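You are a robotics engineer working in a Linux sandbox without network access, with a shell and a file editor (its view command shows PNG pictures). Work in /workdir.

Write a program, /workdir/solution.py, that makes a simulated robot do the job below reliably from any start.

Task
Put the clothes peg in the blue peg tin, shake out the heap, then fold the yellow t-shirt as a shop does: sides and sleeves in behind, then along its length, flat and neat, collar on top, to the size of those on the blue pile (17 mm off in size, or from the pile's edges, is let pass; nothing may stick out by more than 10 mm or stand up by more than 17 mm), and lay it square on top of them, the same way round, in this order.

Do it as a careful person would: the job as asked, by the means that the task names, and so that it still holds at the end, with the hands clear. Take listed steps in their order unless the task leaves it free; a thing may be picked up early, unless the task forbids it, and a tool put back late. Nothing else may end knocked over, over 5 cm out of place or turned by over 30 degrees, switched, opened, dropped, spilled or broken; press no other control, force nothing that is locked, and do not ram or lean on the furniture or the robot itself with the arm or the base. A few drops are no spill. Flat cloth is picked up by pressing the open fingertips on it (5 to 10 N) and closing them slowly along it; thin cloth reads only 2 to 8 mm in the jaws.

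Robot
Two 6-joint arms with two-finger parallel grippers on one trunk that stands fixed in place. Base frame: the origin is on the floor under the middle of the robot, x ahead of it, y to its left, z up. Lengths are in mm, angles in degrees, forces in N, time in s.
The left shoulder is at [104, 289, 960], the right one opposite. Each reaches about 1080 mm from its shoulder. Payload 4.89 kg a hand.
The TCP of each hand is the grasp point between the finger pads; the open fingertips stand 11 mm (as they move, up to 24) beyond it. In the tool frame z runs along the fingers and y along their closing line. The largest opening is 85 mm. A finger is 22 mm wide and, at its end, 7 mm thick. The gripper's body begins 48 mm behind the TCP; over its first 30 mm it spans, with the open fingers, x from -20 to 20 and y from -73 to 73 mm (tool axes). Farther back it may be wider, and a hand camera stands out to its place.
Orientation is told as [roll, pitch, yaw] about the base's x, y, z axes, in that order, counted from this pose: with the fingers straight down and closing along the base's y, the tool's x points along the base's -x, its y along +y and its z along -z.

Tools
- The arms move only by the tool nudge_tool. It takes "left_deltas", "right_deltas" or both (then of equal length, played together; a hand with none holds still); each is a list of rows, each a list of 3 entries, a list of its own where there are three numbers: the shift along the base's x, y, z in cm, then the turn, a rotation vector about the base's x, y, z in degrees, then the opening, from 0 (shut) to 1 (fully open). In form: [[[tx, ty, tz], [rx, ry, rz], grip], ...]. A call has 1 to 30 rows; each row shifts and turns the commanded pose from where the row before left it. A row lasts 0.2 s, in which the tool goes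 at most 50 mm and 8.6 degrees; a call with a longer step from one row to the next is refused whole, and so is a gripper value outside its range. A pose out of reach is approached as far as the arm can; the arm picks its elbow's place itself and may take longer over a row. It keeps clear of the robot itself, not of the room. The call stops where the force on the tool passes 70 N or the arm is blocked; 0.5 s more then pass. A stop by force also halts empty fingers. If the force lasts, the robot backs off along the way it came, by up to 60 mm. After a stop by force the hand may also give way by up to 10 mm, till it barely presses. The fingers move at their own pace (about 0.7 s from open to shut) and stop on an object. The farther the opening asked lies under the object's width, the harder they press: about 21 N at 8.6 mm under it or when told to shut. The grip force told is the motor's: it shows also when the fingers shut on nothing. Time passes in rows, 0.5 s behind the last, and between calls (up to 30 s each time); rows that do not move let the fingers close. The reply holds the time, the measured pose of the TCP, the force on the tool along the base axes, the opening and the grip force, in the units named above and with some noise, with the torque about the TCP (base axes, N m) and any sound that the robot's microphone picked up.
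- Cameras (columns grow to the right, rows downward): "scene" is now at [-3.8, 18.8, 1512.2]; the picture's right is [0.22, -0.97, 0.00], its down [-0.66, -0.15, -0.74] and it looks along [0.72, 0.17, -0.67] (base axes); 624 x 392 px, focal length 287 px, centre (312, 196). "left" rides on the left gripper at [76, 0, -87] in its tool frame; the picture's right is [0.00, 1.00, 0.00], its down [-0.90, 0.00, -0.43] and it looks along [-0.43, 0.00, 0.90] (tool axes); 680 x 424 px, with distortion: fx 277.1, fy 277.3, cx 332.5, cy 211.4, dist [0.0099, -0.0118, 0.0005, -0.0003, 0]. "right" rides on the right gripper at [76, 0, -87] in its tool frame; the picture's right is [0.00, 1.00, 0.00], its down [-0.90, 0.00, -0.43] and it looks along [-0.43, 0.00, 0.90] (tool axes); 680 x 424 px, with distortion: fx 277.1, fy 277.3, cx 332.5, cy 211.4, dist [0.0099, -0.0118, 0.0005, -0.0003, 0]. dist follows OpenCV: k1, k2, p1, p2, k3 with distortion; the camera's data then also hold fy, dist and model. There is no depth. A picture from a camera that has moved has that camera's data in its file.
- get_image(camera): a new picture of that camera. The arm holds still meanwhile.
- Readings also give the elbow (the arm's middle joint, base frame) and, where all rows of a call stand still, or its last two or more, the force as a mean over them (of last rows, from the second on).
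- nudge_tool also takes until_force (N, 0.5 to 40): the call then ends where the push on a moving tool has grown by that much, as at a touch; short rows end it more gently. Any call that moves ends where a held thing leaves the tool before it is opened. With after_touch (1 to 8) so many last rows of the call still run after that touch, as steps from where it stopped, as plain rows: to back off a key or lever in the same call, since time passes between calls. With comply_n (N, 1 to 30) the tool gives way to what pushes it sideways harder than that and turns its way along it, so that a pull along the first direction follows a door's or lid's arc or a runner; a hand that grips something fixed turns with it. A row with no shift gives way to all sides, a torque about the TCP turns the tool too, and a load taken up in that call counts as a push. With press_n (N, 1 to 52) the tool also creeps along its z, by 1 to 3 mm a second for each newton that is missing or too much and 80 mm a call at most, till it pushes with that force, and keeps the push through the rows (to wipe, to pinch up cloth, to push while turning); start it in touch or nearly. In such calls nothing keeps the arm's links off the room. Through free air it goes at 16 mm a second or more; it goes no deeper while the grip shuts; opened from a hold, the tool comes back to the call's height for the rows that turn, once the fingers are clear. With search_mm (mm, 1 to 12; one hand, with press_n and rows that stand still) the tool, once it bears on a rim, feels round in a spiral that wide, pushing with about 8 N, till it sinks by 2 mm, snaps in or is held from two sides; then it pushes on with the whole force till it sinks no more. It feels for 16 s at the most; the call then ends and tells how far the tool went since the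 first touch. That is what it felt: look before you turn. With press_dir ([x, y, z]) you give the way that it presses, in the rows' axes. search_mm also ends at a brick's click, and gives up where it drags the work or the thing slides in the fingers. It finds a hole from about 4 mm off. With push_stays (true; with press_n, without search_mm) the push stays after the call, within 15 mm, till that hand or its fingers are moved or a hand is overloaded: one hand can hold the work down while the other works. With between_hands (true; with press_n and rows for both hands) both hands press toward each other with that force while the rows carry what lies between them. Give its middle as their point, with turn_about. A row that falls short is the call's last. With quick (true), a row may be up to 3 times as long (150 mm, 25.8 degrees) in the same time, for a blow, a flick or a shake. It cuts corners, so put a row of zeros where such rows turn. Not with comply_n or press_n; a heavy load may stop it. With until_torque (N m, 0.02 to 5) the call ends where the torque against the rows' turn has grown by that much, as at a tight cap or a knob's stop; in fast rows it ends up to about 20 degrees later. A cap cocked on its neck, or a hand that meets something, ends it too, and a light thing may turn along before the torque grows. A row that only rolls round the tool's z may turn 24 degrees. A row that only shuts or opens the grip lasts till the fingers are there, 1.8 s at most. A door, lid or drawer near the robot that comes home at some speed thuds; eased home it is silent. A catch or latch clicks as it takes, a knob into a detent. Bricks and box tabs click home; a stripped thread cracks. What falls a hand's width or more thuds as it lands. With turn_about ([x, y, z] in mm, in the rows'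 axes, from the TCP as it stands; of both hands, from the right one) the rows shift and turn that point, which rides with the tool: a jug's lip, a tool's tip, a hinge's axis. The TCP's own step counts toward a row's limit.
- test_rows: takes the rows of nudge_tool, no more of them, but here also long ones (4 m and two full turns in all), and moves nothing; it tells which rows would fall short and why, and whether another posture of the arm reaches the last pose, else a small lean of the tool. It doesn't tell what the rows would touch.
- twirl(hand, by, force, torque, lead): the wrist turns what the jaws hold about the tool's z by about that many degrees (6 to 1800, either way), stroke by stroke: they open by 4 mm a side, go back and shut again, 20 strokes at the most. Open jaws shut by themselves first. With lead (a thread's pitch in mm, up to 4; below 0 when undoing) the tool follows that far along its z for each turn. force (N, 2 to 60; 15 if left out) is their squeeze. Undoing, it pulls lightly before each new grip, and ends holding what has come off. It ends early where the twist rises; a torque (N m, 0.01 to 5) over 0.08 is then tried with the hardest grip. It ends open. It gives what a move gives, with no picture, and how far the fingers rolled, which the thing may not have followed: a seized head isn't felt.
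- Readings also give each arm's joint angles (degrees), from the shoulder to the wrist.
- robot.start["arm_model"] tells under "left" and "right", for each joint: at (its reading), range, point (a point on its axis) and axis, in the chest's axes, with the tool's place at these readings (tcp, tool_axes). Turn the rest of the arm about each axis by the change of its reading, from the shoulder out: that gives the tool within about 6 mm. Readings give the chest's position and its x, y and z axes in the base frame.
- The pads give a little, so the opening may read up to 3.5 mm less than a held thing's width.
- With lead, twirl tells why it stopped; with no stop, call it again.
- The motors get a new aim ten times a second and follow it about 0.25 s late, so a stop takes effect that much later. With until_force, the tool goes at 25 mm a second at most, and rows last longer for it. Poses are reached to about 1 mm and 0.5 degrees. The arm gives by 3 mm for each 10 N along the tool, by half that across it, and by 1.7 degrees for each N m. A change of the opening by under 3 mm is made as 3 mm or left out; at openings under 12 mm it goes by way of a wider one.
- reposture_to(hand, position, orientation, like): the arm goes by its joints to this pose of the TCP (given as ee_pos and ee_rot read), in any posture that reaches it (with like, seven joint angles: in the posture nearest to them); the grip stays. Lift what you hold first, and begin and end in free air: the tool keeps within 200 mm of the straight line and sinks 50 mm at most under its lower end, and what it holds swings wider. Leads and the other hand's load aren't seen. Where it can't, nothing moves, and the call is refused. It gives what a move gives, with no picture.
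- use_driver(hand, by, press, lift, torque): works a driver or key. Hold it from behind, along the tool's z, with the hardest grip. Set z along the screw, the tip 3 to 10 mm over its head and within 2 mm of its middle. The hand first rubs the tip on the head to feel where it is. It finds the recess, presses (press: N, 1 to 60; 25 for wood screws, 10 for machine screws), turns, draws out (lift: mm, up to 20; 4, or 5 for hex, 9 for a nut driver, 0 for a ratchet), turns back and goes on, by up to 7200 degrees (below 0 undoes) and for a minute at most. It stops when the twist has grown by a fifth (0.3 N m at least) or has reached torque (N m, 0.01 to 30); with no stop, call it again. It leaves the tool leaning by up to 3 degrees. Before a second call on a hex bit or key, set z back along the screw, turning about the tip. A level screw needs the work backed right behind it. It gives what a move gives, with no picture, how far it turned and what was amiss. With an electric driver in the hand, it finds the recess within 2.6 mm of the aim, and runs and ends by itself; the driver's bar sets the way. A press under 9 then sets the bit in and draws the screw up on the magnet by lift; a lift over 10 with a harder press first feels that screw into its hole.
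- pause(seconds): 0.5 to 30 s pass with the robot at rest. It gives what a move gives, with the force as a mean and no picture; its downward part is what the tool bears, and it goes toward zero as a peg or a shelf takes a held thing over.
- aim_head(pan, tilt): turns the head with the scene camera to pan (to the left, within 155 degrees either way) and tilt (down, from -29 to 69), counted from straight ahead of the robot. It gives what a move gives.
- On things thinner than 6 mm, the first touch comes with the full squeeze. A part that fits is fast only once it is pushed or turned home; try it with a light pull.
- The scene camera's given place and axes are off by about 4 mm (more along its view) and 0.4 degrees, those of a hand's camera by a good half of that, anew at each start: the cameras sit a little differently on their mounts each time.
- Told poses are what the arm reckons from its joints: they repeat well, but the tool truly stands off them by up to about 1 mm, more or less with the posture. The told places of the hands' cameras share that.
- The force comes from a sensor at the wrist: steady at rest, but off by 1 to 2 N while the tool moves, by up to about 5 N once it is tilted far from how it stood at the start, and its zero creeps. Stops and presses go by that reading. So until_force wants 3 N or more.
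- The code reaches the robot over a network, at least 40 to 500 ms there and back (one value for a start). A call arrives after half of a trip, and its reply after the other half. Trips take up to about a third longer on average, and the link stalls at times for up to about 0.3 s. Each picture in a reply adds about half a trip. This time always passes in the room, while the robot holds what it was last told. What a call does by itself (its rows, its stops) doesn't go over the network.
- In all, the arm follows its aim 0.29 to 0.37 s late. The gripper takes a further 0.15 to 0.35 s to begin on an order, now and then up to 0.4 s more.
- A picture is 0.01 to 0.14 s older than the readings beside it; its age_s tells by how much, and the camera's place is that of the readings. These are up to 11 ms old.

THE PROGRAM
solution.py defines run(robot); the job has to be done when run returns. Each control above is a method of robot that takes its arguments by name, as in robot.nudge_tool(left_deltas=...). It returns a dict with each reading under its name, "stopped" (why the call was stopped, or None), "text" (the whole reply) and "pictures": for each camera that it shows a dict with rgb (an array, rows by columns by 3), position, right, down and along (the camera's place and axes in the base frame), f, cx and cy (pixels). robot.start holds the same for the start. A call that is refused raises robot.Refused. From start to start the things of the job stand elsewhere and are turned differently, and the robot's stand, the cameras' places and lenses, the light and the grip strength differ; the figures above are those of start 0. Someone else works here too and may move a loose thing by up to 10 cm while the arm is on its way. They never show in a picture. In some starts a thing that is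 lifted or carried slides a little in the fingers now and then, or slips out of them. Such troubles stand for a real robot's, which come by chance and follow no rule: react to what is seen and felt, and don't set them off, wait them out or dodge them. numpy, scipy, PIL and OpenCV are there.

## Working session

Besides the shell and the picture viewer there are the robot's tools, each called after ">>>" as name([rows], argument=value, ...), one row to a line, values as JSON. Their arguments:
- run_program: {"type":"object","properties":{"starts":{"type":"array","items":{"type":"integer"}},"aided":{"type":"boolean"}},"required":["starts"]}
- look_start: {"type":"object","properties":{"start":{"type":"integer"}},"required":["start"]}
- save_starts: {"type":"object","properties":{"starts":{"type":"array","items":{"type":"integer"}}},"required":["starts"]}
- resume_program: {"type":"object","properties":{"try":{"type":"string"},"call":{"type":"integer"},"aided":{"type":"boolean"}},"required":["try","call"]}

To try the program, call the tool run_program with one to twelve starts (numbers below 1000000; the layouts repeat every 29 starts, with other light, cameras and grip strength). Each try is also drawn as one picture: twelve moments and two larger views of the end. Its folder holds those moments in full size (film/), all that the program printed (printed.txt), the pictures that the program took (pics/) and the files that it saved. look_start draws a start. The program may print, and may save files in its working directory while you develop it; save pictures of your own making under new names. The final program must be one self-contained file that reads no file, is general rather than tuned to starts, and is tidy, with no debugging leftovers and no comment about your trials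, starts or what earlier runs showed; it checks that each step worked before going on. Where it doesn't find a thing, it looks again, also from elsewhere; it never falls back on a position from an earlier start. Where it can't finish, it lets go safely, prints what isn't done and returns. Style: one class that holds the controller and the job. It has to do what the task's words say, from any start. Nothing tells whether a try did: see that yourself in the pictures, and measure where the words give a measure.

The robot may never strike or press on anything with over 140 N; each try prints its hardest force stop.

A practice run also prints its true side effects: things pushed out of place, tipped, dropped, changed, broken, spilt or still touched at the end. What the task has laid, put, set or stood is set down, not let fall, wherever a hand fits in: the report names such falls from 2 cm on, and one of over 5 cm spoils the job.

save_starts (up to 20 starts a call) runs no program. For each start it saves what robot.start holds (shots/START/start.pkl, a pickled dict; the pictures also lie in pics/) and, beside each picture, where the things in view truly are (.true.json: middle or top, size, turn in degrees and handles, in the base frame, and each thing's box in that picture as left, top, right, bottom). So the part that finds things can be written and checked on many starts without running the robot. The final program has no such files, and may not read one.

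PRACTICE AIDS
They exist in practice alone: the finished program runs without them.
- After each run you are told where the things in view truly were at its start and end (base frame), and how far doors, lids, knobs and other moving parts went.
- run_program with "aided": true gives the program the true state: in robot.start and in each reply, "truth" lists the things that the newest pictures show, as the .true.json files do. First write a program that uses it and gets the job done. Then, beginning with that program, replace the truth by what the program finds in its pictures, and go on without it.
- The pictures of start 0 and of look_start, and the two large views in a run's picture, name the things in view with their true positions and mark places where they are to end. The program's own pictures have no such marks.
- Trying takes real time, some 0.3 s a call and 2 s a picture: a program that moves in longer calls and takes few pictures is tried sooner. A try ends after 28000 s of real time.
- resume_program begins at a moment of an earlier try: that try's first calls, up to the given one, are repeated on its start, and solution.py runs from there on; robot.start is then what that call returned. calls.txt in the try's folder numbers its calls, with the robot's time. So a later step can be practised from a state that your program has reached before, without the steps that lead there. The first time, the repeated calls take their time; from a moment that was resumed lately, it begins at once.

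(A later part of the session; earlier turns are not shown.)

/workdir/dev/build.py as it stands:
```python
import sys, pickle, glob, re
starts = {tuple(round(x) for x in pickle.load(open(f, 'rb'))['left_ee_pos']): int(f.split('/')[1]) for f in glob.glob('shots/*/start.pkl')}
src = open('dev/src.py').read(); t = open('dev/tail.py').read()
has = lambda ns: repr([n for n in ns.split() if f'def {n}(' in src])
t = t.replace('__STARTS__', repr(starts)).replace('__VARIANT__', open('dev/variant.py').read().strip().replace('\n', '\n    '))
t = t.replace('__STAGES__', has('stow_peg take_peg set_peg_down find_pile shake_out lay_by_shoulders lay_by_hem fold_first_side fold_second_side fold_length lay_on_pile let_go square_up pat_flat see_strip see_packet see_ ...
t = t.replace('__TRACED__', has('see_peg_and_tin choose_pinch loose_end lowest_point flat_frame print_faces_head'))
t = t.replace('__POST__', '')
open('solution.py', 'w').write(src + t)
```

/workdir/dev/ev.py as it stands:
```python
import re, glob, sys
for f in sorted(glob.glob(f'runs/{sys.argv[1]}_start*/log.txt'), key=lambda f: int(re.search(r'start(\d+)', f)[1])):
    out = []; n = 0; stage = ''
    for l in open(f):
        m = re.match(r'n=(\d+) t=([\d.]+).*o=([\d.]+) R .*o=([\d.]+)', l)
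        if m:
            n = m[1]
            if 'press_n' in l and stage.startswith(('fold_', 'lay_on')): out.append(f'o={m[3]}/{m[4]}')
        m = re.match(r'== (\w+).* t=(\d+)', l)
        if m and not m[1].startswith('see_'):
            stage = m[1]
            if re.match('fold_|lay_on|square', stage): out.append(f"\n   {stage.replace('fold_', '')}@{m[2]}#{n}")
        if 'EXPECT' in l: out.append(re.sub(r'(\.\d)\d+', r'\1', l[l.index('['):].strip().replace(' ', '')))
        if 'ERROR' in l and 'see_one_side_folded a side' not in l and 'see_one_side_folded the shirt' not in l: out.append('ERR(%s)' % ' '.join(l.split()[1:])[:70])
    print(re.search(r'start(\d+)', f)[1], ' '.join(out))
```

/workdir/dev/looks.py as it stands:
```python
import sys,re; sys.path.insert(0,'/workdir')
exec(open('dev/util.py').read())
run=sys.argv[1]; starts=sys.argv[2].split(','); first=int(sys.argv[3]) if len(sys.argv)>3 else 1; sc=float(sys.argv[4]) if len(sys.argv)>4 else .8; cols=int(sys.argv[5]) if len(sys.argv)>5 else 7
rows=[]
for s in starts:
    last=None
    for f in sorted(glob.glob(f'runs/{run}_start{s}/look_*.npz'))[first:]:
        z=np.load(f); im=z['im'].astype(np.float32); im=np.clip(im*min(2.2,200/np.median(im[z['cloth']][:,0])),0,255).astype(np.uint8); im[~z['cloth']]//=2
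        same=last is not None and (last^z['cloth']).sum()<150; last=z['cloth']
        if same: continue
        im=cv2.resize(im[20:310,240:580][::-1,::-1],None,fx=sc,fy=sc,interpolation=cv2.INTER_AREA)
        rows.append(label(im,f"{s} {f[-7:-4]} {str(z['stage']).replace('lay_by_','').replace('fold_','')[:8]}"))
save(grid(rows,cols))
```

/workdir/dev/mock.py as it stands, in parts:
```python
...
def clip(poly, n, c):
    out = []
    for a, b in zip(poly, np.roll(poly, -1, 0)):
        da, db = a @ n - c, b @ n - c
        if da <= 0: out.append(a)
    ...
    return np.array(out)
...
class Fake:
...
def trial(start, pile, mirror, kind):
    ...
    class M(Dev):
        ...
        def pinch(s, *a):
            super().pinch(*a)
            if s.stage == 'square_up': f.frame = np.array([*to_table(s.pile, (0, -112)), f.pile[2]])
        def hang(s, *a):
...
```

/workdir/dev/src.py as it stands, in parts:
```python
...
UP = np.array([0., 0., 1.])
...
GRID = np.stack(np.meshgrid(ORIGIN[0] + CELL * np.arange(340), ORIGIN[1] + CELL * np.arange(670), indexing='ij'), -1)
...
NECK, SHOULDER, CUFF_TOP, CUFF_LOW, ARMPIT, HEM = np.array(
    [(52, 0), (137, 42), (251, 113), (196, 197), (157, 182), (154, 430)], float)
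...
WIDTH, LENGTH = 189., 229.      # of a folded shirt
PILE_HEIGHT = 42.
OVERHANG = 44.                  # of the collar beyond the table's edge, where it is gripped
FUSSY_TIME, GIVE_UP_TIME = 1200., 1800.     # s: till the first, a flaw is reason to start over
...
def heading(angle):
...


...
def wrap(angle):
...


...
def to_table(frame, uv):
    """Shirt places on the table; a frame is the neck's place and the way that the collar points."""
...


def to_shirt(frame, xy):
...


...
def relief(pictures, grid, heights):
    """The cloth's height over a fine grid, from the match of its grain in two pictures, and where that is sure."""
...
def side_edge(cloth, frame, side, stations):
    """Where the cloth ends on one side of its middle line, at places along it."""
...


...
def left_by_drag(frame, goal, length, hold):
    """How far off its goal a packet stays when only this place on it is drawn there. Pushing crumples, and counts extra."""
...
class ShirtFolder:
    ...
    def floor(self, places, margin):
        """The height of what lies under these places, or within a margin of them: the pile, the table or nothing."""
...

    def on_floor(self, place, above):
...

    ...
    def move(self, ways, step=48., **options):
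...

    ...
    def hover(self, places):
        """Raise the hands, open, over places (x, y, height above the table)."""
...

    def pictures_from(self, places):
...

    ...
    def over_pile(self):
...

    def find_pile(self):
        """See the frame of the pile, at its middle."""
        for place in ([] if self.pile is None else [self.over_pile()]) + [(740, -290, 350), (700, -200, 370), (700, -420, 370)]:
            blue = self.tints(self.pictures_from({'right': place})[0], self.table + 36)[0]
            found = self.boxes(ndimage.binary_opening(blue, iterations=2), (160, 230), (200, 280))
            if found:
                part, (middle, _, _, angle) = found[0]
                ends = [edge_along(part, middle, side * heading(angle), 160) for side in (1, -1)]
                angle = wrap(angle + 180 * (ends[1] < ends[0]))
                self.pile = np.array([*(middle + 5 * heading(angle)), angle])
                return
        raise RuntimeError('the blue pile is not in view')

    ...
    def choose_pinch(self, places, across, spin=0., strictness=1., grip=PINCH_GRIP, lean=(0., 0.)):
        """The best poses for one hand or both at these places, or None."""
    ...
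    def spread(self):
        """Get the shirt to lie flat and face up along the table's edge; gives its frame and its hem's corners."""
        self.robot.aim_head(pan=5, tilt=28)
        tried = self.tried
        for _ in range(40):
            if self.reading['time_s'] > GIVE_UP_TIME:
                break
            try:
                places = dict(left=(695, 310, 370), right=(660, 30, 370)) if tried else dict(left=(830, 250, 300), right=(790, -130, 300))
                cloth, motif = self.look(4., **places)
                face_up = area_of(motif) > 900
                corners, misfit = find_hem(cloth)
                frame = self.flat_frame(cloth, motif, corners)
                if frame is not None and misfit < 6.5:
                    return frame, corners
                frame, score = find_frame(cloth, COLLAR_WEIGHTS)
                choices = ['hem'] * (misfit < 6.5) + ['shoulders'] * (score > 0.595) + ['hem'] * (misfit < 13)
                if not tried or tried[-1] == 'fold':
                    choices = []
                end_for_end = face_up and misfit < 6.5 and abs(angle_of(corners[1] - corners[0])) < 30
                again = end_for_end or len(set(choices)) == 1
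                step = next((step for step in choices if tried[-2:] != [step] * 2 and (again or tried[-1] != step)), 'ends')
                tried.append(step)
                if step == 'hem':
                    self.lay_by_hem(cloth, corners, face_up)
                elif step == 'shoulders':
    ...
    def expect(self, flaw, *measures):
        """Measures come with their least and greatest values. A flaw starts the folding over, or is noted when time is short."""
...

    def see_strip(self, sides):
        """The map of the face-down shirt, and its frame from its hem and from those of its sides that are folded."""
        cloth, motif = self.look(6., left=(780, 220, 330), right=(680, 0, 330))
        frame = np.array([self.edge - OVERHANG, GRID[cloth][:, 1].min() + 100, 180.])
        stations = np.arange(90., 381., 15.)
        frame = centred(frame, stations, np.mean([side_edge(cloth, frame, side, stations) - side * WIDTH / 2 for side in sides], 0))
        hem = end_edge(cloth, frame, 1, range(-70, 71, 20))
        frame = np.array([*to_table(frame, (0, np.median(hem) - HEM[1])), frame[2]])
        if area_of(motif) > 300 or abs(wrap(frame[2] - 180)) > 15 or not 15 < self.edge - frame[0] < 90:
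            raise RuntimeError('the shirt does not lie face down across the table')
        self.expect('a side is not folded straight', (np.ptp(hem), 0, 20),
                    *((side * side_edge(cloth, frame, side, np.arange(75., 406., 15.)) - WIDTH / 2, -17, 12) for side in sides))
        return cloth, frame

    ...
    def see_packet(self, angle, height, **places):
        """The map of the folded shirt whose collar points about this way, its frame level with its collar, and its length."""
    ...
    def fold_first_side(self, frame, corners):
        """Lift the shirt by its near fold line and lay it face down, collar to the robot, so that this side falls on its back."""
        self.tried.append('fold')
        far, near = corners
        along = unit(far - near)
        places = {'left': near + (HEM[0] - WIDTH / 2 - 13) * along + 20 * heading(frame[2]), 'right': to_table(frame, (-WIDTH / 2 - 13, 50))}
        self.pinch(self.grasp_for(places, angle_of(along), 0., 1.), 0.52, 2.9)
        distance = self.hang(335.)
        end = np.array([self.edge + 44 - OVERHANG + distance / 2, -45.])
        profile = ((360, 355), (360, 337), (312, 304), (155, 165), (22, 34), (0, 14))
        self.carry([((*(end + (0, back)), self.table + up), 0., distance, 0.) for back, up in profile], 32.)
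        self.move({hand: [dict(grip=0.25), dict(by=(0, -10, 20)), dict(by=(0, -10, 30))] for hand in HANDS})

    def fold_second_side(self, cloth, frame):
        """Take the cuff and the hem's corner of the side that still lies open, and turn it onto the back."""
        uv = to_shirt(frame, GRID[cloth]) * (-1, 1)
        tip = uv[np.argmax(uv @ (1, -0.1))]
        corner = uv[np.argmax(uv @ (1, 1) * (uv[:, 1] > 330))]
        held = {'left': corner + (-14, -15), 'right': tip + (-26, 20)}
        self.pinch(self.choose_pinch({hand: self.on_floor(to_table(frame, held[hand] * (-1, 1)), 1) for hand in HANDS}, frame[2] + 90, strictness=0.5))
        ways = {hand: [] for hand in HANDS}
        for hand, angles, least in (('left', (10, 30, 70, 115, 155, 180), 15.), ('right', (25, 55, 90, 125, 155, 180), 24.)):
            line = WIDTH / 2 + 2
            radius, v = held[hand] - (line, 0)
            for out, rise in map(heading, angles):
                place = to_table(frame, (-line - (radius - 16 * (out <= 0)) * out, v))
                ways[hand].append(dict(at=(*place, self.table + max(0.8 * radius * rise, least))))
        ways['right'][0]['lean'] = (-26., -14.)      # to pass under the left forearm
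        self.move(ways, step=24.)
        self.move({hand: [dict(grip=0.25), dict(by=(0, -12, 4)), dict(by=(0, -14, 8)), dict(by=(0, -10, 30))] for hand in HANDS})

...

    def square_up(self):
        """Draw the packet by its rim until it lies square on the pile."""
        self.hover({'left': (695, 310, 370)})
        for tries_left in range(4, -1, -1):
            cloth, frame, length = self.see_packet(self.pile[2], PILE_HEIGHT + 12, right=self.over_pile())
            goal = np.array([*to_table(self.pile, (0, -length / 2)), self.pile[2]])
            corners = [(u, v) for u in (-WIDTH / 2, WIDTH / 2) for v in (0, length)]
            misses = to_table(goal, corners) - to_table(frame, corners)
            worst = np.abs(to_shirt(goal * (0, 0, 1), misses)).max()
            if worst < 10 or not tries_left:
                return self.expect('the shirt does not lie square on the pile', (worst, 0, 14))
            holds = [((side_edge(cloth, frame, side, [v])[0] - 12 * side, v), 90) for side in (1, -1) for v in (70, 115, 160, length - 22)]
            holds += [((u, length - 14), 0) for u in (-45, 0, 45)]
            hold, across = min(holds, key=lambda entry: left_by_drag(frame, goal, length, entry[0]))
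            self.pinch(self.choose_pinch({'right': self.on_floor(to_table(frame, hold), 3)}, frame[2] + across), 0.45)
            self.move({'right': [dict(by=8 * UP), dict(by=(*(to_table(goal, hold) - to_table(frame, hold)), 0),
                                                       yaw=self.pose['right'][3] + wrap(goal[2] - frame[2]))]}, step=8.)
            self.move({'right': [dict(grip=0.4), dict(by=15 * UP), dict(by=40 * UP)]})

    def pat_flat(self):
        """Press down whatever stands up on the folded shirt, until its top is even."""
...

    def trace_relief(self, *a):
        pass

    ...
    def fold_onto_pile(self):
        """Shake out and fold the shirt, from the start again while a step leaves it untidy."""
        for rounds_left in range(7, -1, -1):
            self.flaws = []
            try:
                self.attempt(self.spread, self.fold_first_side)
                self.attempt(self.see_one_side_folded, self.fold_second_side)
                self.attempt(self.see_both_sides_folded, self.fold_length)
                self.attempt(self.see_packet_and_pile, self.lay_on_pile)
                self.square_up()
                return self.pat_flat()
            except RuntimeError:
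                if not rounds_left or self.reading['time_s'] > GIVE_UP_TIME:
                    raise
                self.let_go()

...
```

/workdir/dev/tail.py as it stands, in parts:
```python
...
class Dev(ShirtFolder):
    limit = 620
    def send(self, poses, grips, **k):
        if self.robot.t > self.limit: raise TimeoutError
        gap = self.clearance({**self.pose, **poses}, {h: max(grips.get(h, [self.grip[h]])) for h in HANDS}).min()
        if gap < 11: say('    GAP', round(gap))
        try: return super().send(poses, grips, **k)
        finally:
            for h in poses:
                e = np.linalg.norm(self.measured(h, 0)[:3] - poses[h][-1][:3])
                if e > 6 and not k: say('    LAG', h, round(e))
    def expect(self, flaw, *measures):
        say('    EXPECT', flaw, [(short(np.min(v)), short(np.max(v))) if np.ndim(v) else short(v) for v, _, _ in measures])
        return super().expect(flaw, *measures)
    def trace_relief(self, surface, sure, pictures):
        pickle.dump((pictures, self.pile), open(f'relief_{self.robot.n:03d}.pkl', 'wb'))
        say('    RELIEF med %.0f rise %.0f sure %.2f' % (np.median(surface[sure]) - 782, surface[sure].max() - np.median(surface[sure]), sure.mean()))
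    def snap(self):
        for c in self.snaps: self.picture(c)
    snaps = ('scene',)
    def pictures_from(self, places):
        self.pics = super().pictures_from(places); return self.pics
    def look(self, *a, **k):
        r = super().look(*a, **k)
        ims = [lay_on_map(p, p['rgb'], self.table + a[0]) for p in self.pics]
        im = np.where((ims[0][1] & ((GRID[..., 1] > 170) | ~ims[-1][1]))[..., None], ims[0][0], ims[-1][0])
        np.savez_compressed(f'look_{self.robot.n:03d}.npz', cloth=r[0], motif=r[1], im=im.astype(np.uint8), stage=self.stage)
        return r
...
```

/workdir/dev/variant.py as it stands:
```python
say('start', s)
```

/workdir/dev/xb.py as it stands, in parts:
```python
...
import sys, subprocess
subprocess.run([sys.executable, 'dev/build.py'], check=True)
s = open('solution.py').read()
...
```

View /workdir/dev/v.png

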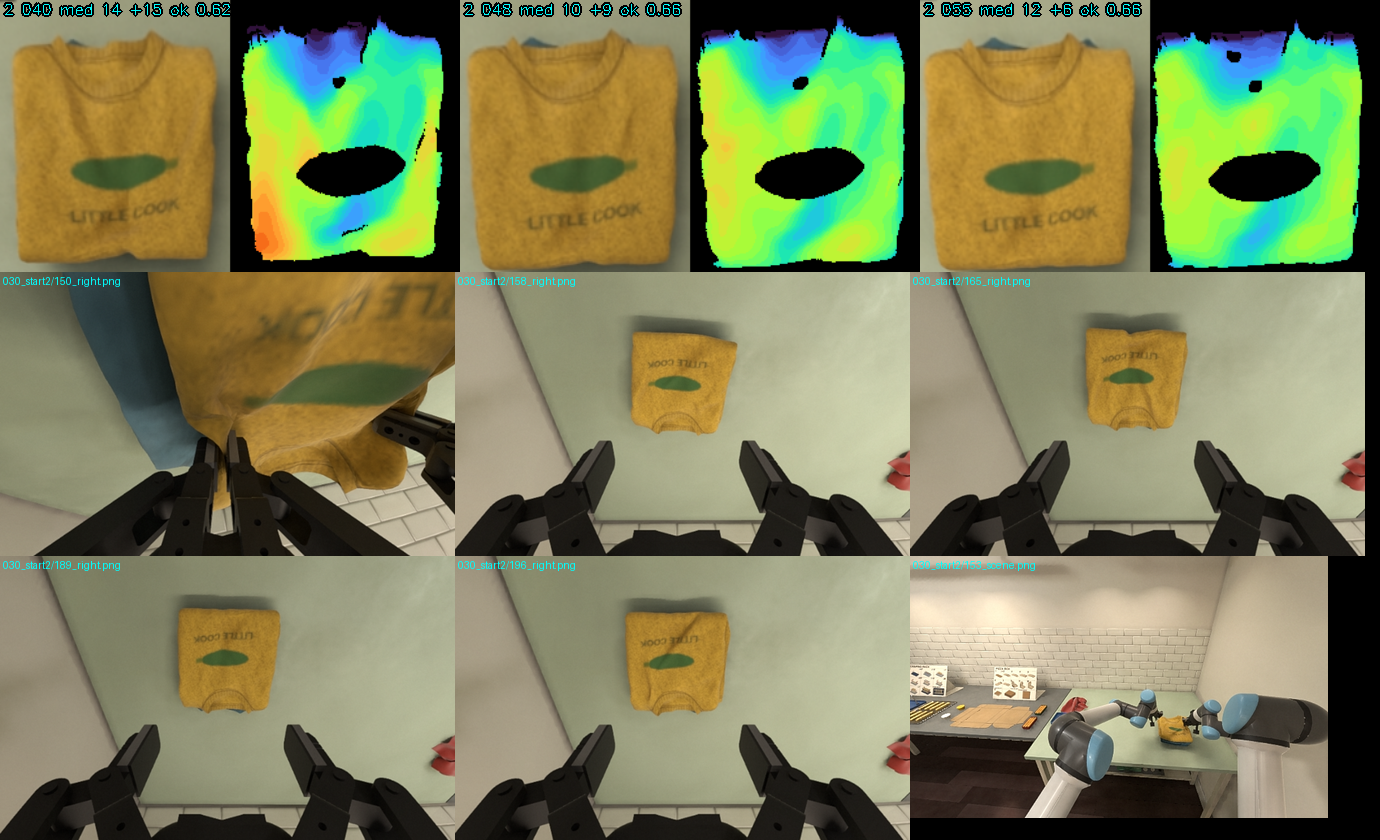

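```bash
cd /workdir; python - <<'EOF'
s = open('dev/src.py').read()
def rep(a, b, n=1):
    global s
    assert s.count(a) == n, (a, s.count(a))
    s = s.replace(a, b)
rep('''PILE_HEIGHT = 42.
''', '''FOLD = 90.                      # u of the side folds, which bulge to that width
PILE_HEIGHT = 42.
''')
rep("side_edge(cloth, frame, side, stations) - side * WIDTH / 2 for side in sides", "side_edge(cloth, frame, side, stations) - side * FOLD for side in sides")
rep("np.arange(75., 406., 15.)) - WIDTH / 2, -17, 12)", "np.arange(75., 406., 15.)) - FOLD, -16, 13)")
rep("(HEM[0] - WIDTH / 2 - 13) * along", "(HEM[0] - FOLD - 13) * along")
rep("to_table(frame, (-WIDTH / 2 - 13, 50))", "to_table(frame, (-FOLD - 13, 50))")
rep("line = WIDTH / 2 + 2", "line = FOLD + 4")
rep("middle + 5 * heading(angle)", "middle + 7.5 * heading(angle)")
a, b = s.index('    def square_up(self):'), s.index('    def trace_relief(')
s = s[:a] + '''    def draw_square(self, cloth, frame, length, goal):
        """Draw the packet toward its goal, by the place on its rim that brings it nearest."""
        holds = [((side_edge(cloth, frame, side, [v])[0] - 12 * side, v), 90 * side) for side in (1, -1) for v in (70, 115, 160, length - 22)]
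        holds += [((u, length - 14), 180) for u in (-45, 0, 45)]
        hold, outward = min(holds, key=lambda entry: left_by_drag(frame, goal, length, entry[0]))
        self.pinch(self.choose_pinch({'right': self.on_floor(to_table(frame, hold), 3)}, frame[2] + outward), 0.45)
        pull = to_table(goal, hold) - to_table(frame, hold) - 5 * heading(frame[2] + outward)      # the pinch itself draws outward
        self.move({'right': [dict(by=8 * UP), dict(by=(*pull, 0), yaw=self.pose['right'][3] + wrap(goal[2] - frame[2]))]}, step=8.)
        self.move({'right': [dict(grip=0.4), dict(by=15 * UP), dict(by=40 * UP)]})

    def see_top(self):
        """Places on the packet, in the pile's frame, and how far they rise above the level of its top."""
        patch = np.stack(np.meshgrid(np.arange(-115., 116., 1.25), np.arange(-130., 131., 1.25), indexing='ij'), -1)
        for back, height in ((35, 230), (50, 170)):
            pictures = [self.pictures_from({'right': (self.pile[0] - back, self.pile[1] + shift, PILE_HEIGHT + height)})[0] for shift in (-55, 55)]
            surface, sure = relief(pictures, to_table(self.pile, patch), self.table + PILE_HEIGHT + np.arange(-14., 70., 1.5))
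            self.trace_relief(surface, sure, pictures)
            if sure.mean() > 0.2:
                return patch[sure], surface[sure] - np.median(surface[sure])
        self.flaws.append('the top of the folded shirt could not be made out')
        return np.zeros((1, 2)), np.zeros(1)

    def pat_down(self, places, rises):
        """Press the shut fingertips on the highest places."""
        pats = []
        while rises.max() > 5 and len(pats) < 6:
            peak = places[np.argmax(rises)]
            spot = np.clip(peak, (-78, -90), (78, 90))      # not so near its rim that the pile tips
            rises = rises * (np.linalg.norm(places - spot, axis=1) > 32) * (np.linalg.norm(places - peak, axis=1) > 20)
            pats.append(dict(at=(*to_table(self.pile, spot), self.table + PILE_HEIGHT + 55), yaw=self.pile[2], lean=0, grip=0.))
        self.move({'right': pats[:1]})
        self.move({'right': [way for pat in pats for way in (pat, {}, dict(by=-48 * UP), {}, {}, pat)]}, step=25.)

    def tidy_up(self):
        """Square the packet on the pile and pat it flat, until a look shows both."""
        self.hover({'left': (695, 310, 370)})
        for tries_left in range(7, -1, -1):
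            cloth, frame, length = self.see_packet(self.pile[2], PILE_HEIGHT + 12, right=self.over_pile())
            goal = np.array([*to_table(self.pile, (0, -length / 2)), self.pile[2]])
            corners = [(u, v) for u in (-WIDTH / 2, WIDTH / 2) for v in (0, length)]
            miss = np.abs(to_shirt(goal, to_table(frame, corners)) - corners).max()
            if miss > 9 + 2 * (tries_left < 6) and tries_left > 1:
                self.draw_square(cloth, frame, length, goal)
                continue
            places, rises = self.see_top()
            if rises.max() < 10 + 3 * (tries_left < 5) or not tries_left:
                break
            self.pat_down(places, rises)
        self.expect('the shirt does not lie square on the pile', (miss, 0, 13))
        self.expect('the folded shirt stands up somewhere', (rises.max(), 0, 16))

''' + s[b:]
rep('''                self.square_up()
                return self.pat_flat()
''', '''                return self.tidy_up()
''')
open('dev/src.py', 'w').write(s)
b = open('dev/build.py').read().replace('square_up pat_flat', 'tidy_up draw_square pat_down'); open('dev/build.py', 'w').write(b)
m = open('dev/mock.py').read().replace("s.stage == 'square_up'", "s.stage == 'draw_square'"); open('dev/mock.py', 'w').write(m)
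e = open('dev/ev.py').read().replace("'fold_|lay_on|square'", "'fold_|lay_on|tidy|draw_|pat_'").replace("        if 'EXPECT' in l:", "        if 'RELIEF' in l: out.append('<' + l.strip()[7:] + '>')\n        if 'EXPECT' in l:"); open('dev/ev.py', 'w').write(e)
EOF
python dev/build.py; python dev/mock.py 2>&1 | tail -8; python dev/looks.py 026 12,6,0,3 1 0.62 9
```

```text
Done.
0 sim 274 calls 137 cpu 4.5
Done.
1 sim 328 calls 162 cpu 4.9
Done.
2 sim 300 calls 148 cpu 4.5
Done.
3 sim 291 calls 147 cpu 3.9
```

View /workdir/dev/v.png

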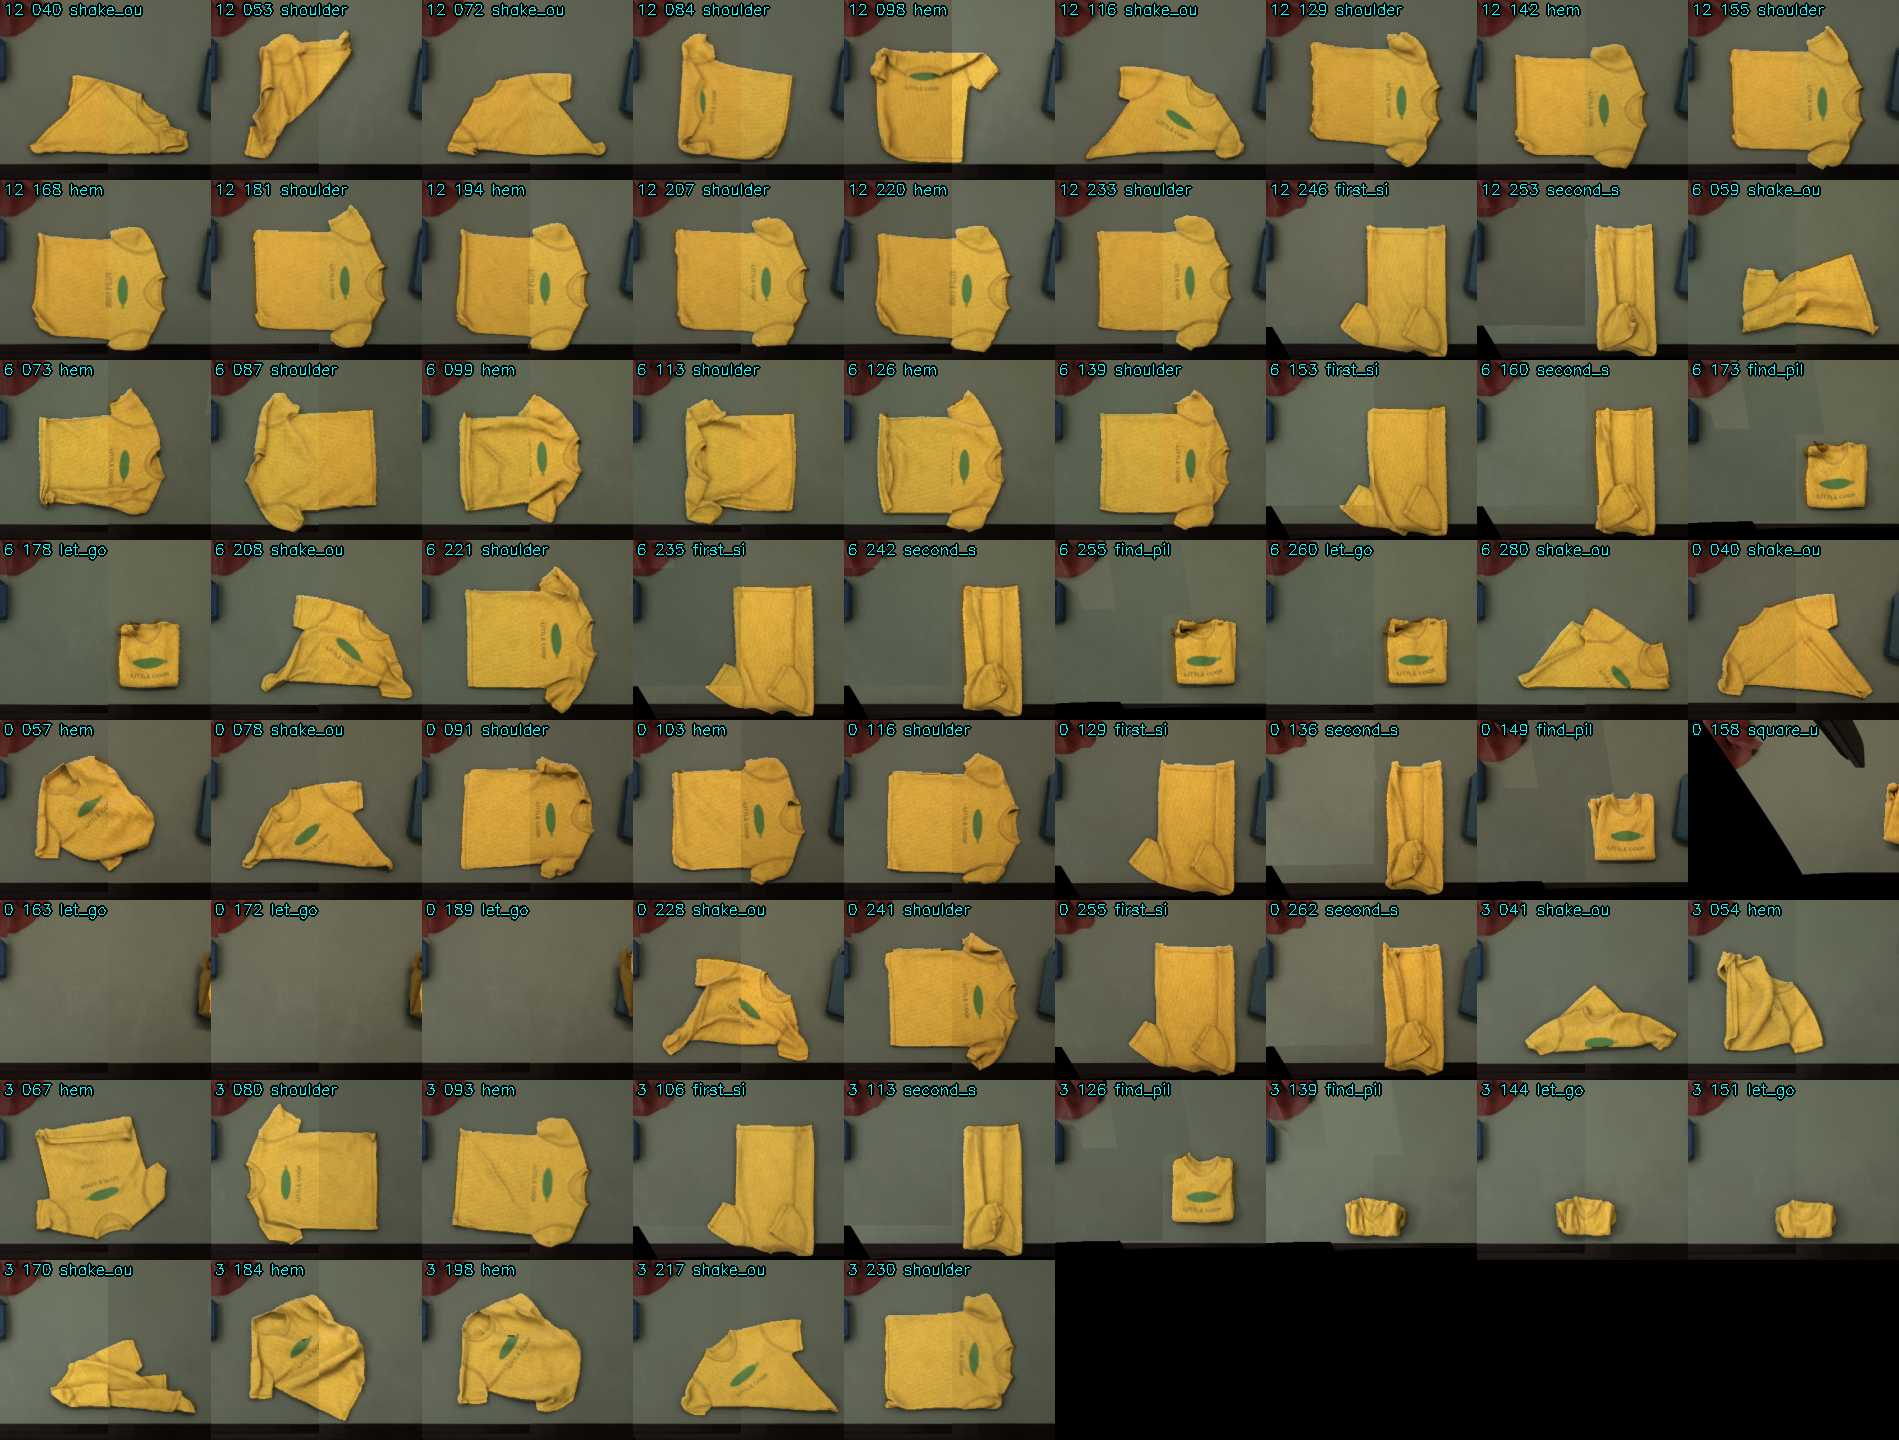

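```bash
cd /workdir; python - <<'EOF'
s = open('dev/src.py').read()
def rep(a, b, n=1):
    global s
    assert s.count(a) == n, (a, s.count(a))
    s = s.replace(a, b)
rep('''                cloth, motif = self.look(4., **places)
                face_up''', '''                cloth, motif = self.look(4., **places)
                on_pile = np.mean(self.floor(GRID[cloth], 20.) > self.table) > 0.5
                if on_pile:
                    cloth, motif = self.look(PILE_HEIGHT + 12, right=self.over_pile())
                face_up''')
rep("if not tried or tried[-1] == 'fold':", "if on_pile or not tried or tried[-1] == 'fold':")
open('dev/src.py', 'w').write(s)
t = open('dev/tail.py').read().replace('limit = 620', 'limit = 700'); open('dev/tail.py', 'w').write(t)
EOF
python dev/build.py; python dev/mock.py 2>&1 | tail -8; python dev/dry.py draw_square,pat_down,tidy_up,lay_on_pile
```

```text
Done.
0 sim 274 calls 137 cpu 3.3
Done.
1 sim 328 calls 162 cpu 3.8
Done.
2 sim 300 calls 148 cpu 3.5
Done.
3 sim 291 calls 147 cpu 3.1
81 segments
```

>>> run_program(starts=[2], aided=true)

```text
start 2: the program ran to its end; ended at 11 s after 101 calls; force stops 0; side effects: none; picture: runs/031_start2/film.png
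truly, at the start (base frame, mm): clothes peg middle [784.0, 458.0, 745.0], turned -87.0 degrees; peg tin top [920.0, 540.0, 744.0], turned -90.0 degrees; yellow t-shirt middle [813.0, 54.0, 772.0], its own corners (two of the hem, then the upper outer ends) [[734.0, 50.0, 741.0], [806.0, 59.0, 741.0], [862.0, -44.0, 741.0], [758.0, 131.0, 741.0]], the middle of its top edge [897.0, 32.0, 745.0], 20% lying open
truly, at the end (base frame, mm): clothes peg middle [784.0, 458.0, 745.0], turned -87.0 degrees; peg tin top [920.0, 540.0, 744.0], turned -90.0 degrees; yellow t-shirt middle [813.0, 54.0, 772.0], its own corners (two of the hem, then the upper outer ends) [[734.0, 50.0, 741.0], [806.0, 59.0, 741.0], [862.0, -44.0, 741.0], [758.0, 131.0, 741.0]], the middle of its top edge [897.0, 32.0, 745.0], 20% lying open; folded blue t-shirt middle [841.0, -298.0, 771.0], turned -94.0 degrees; folded blue t-shirt middle [851.0, -299.0, 750.0], turned -97.0 degrees; blue peg tin middle [920.0, 540.0, 755.0], turned -90.0 degrees
bad 0
```

```bash
cd /workdir; python dev/build.py; cp dev/src.py dev/src_v7.py
```

```text
(no output)
```

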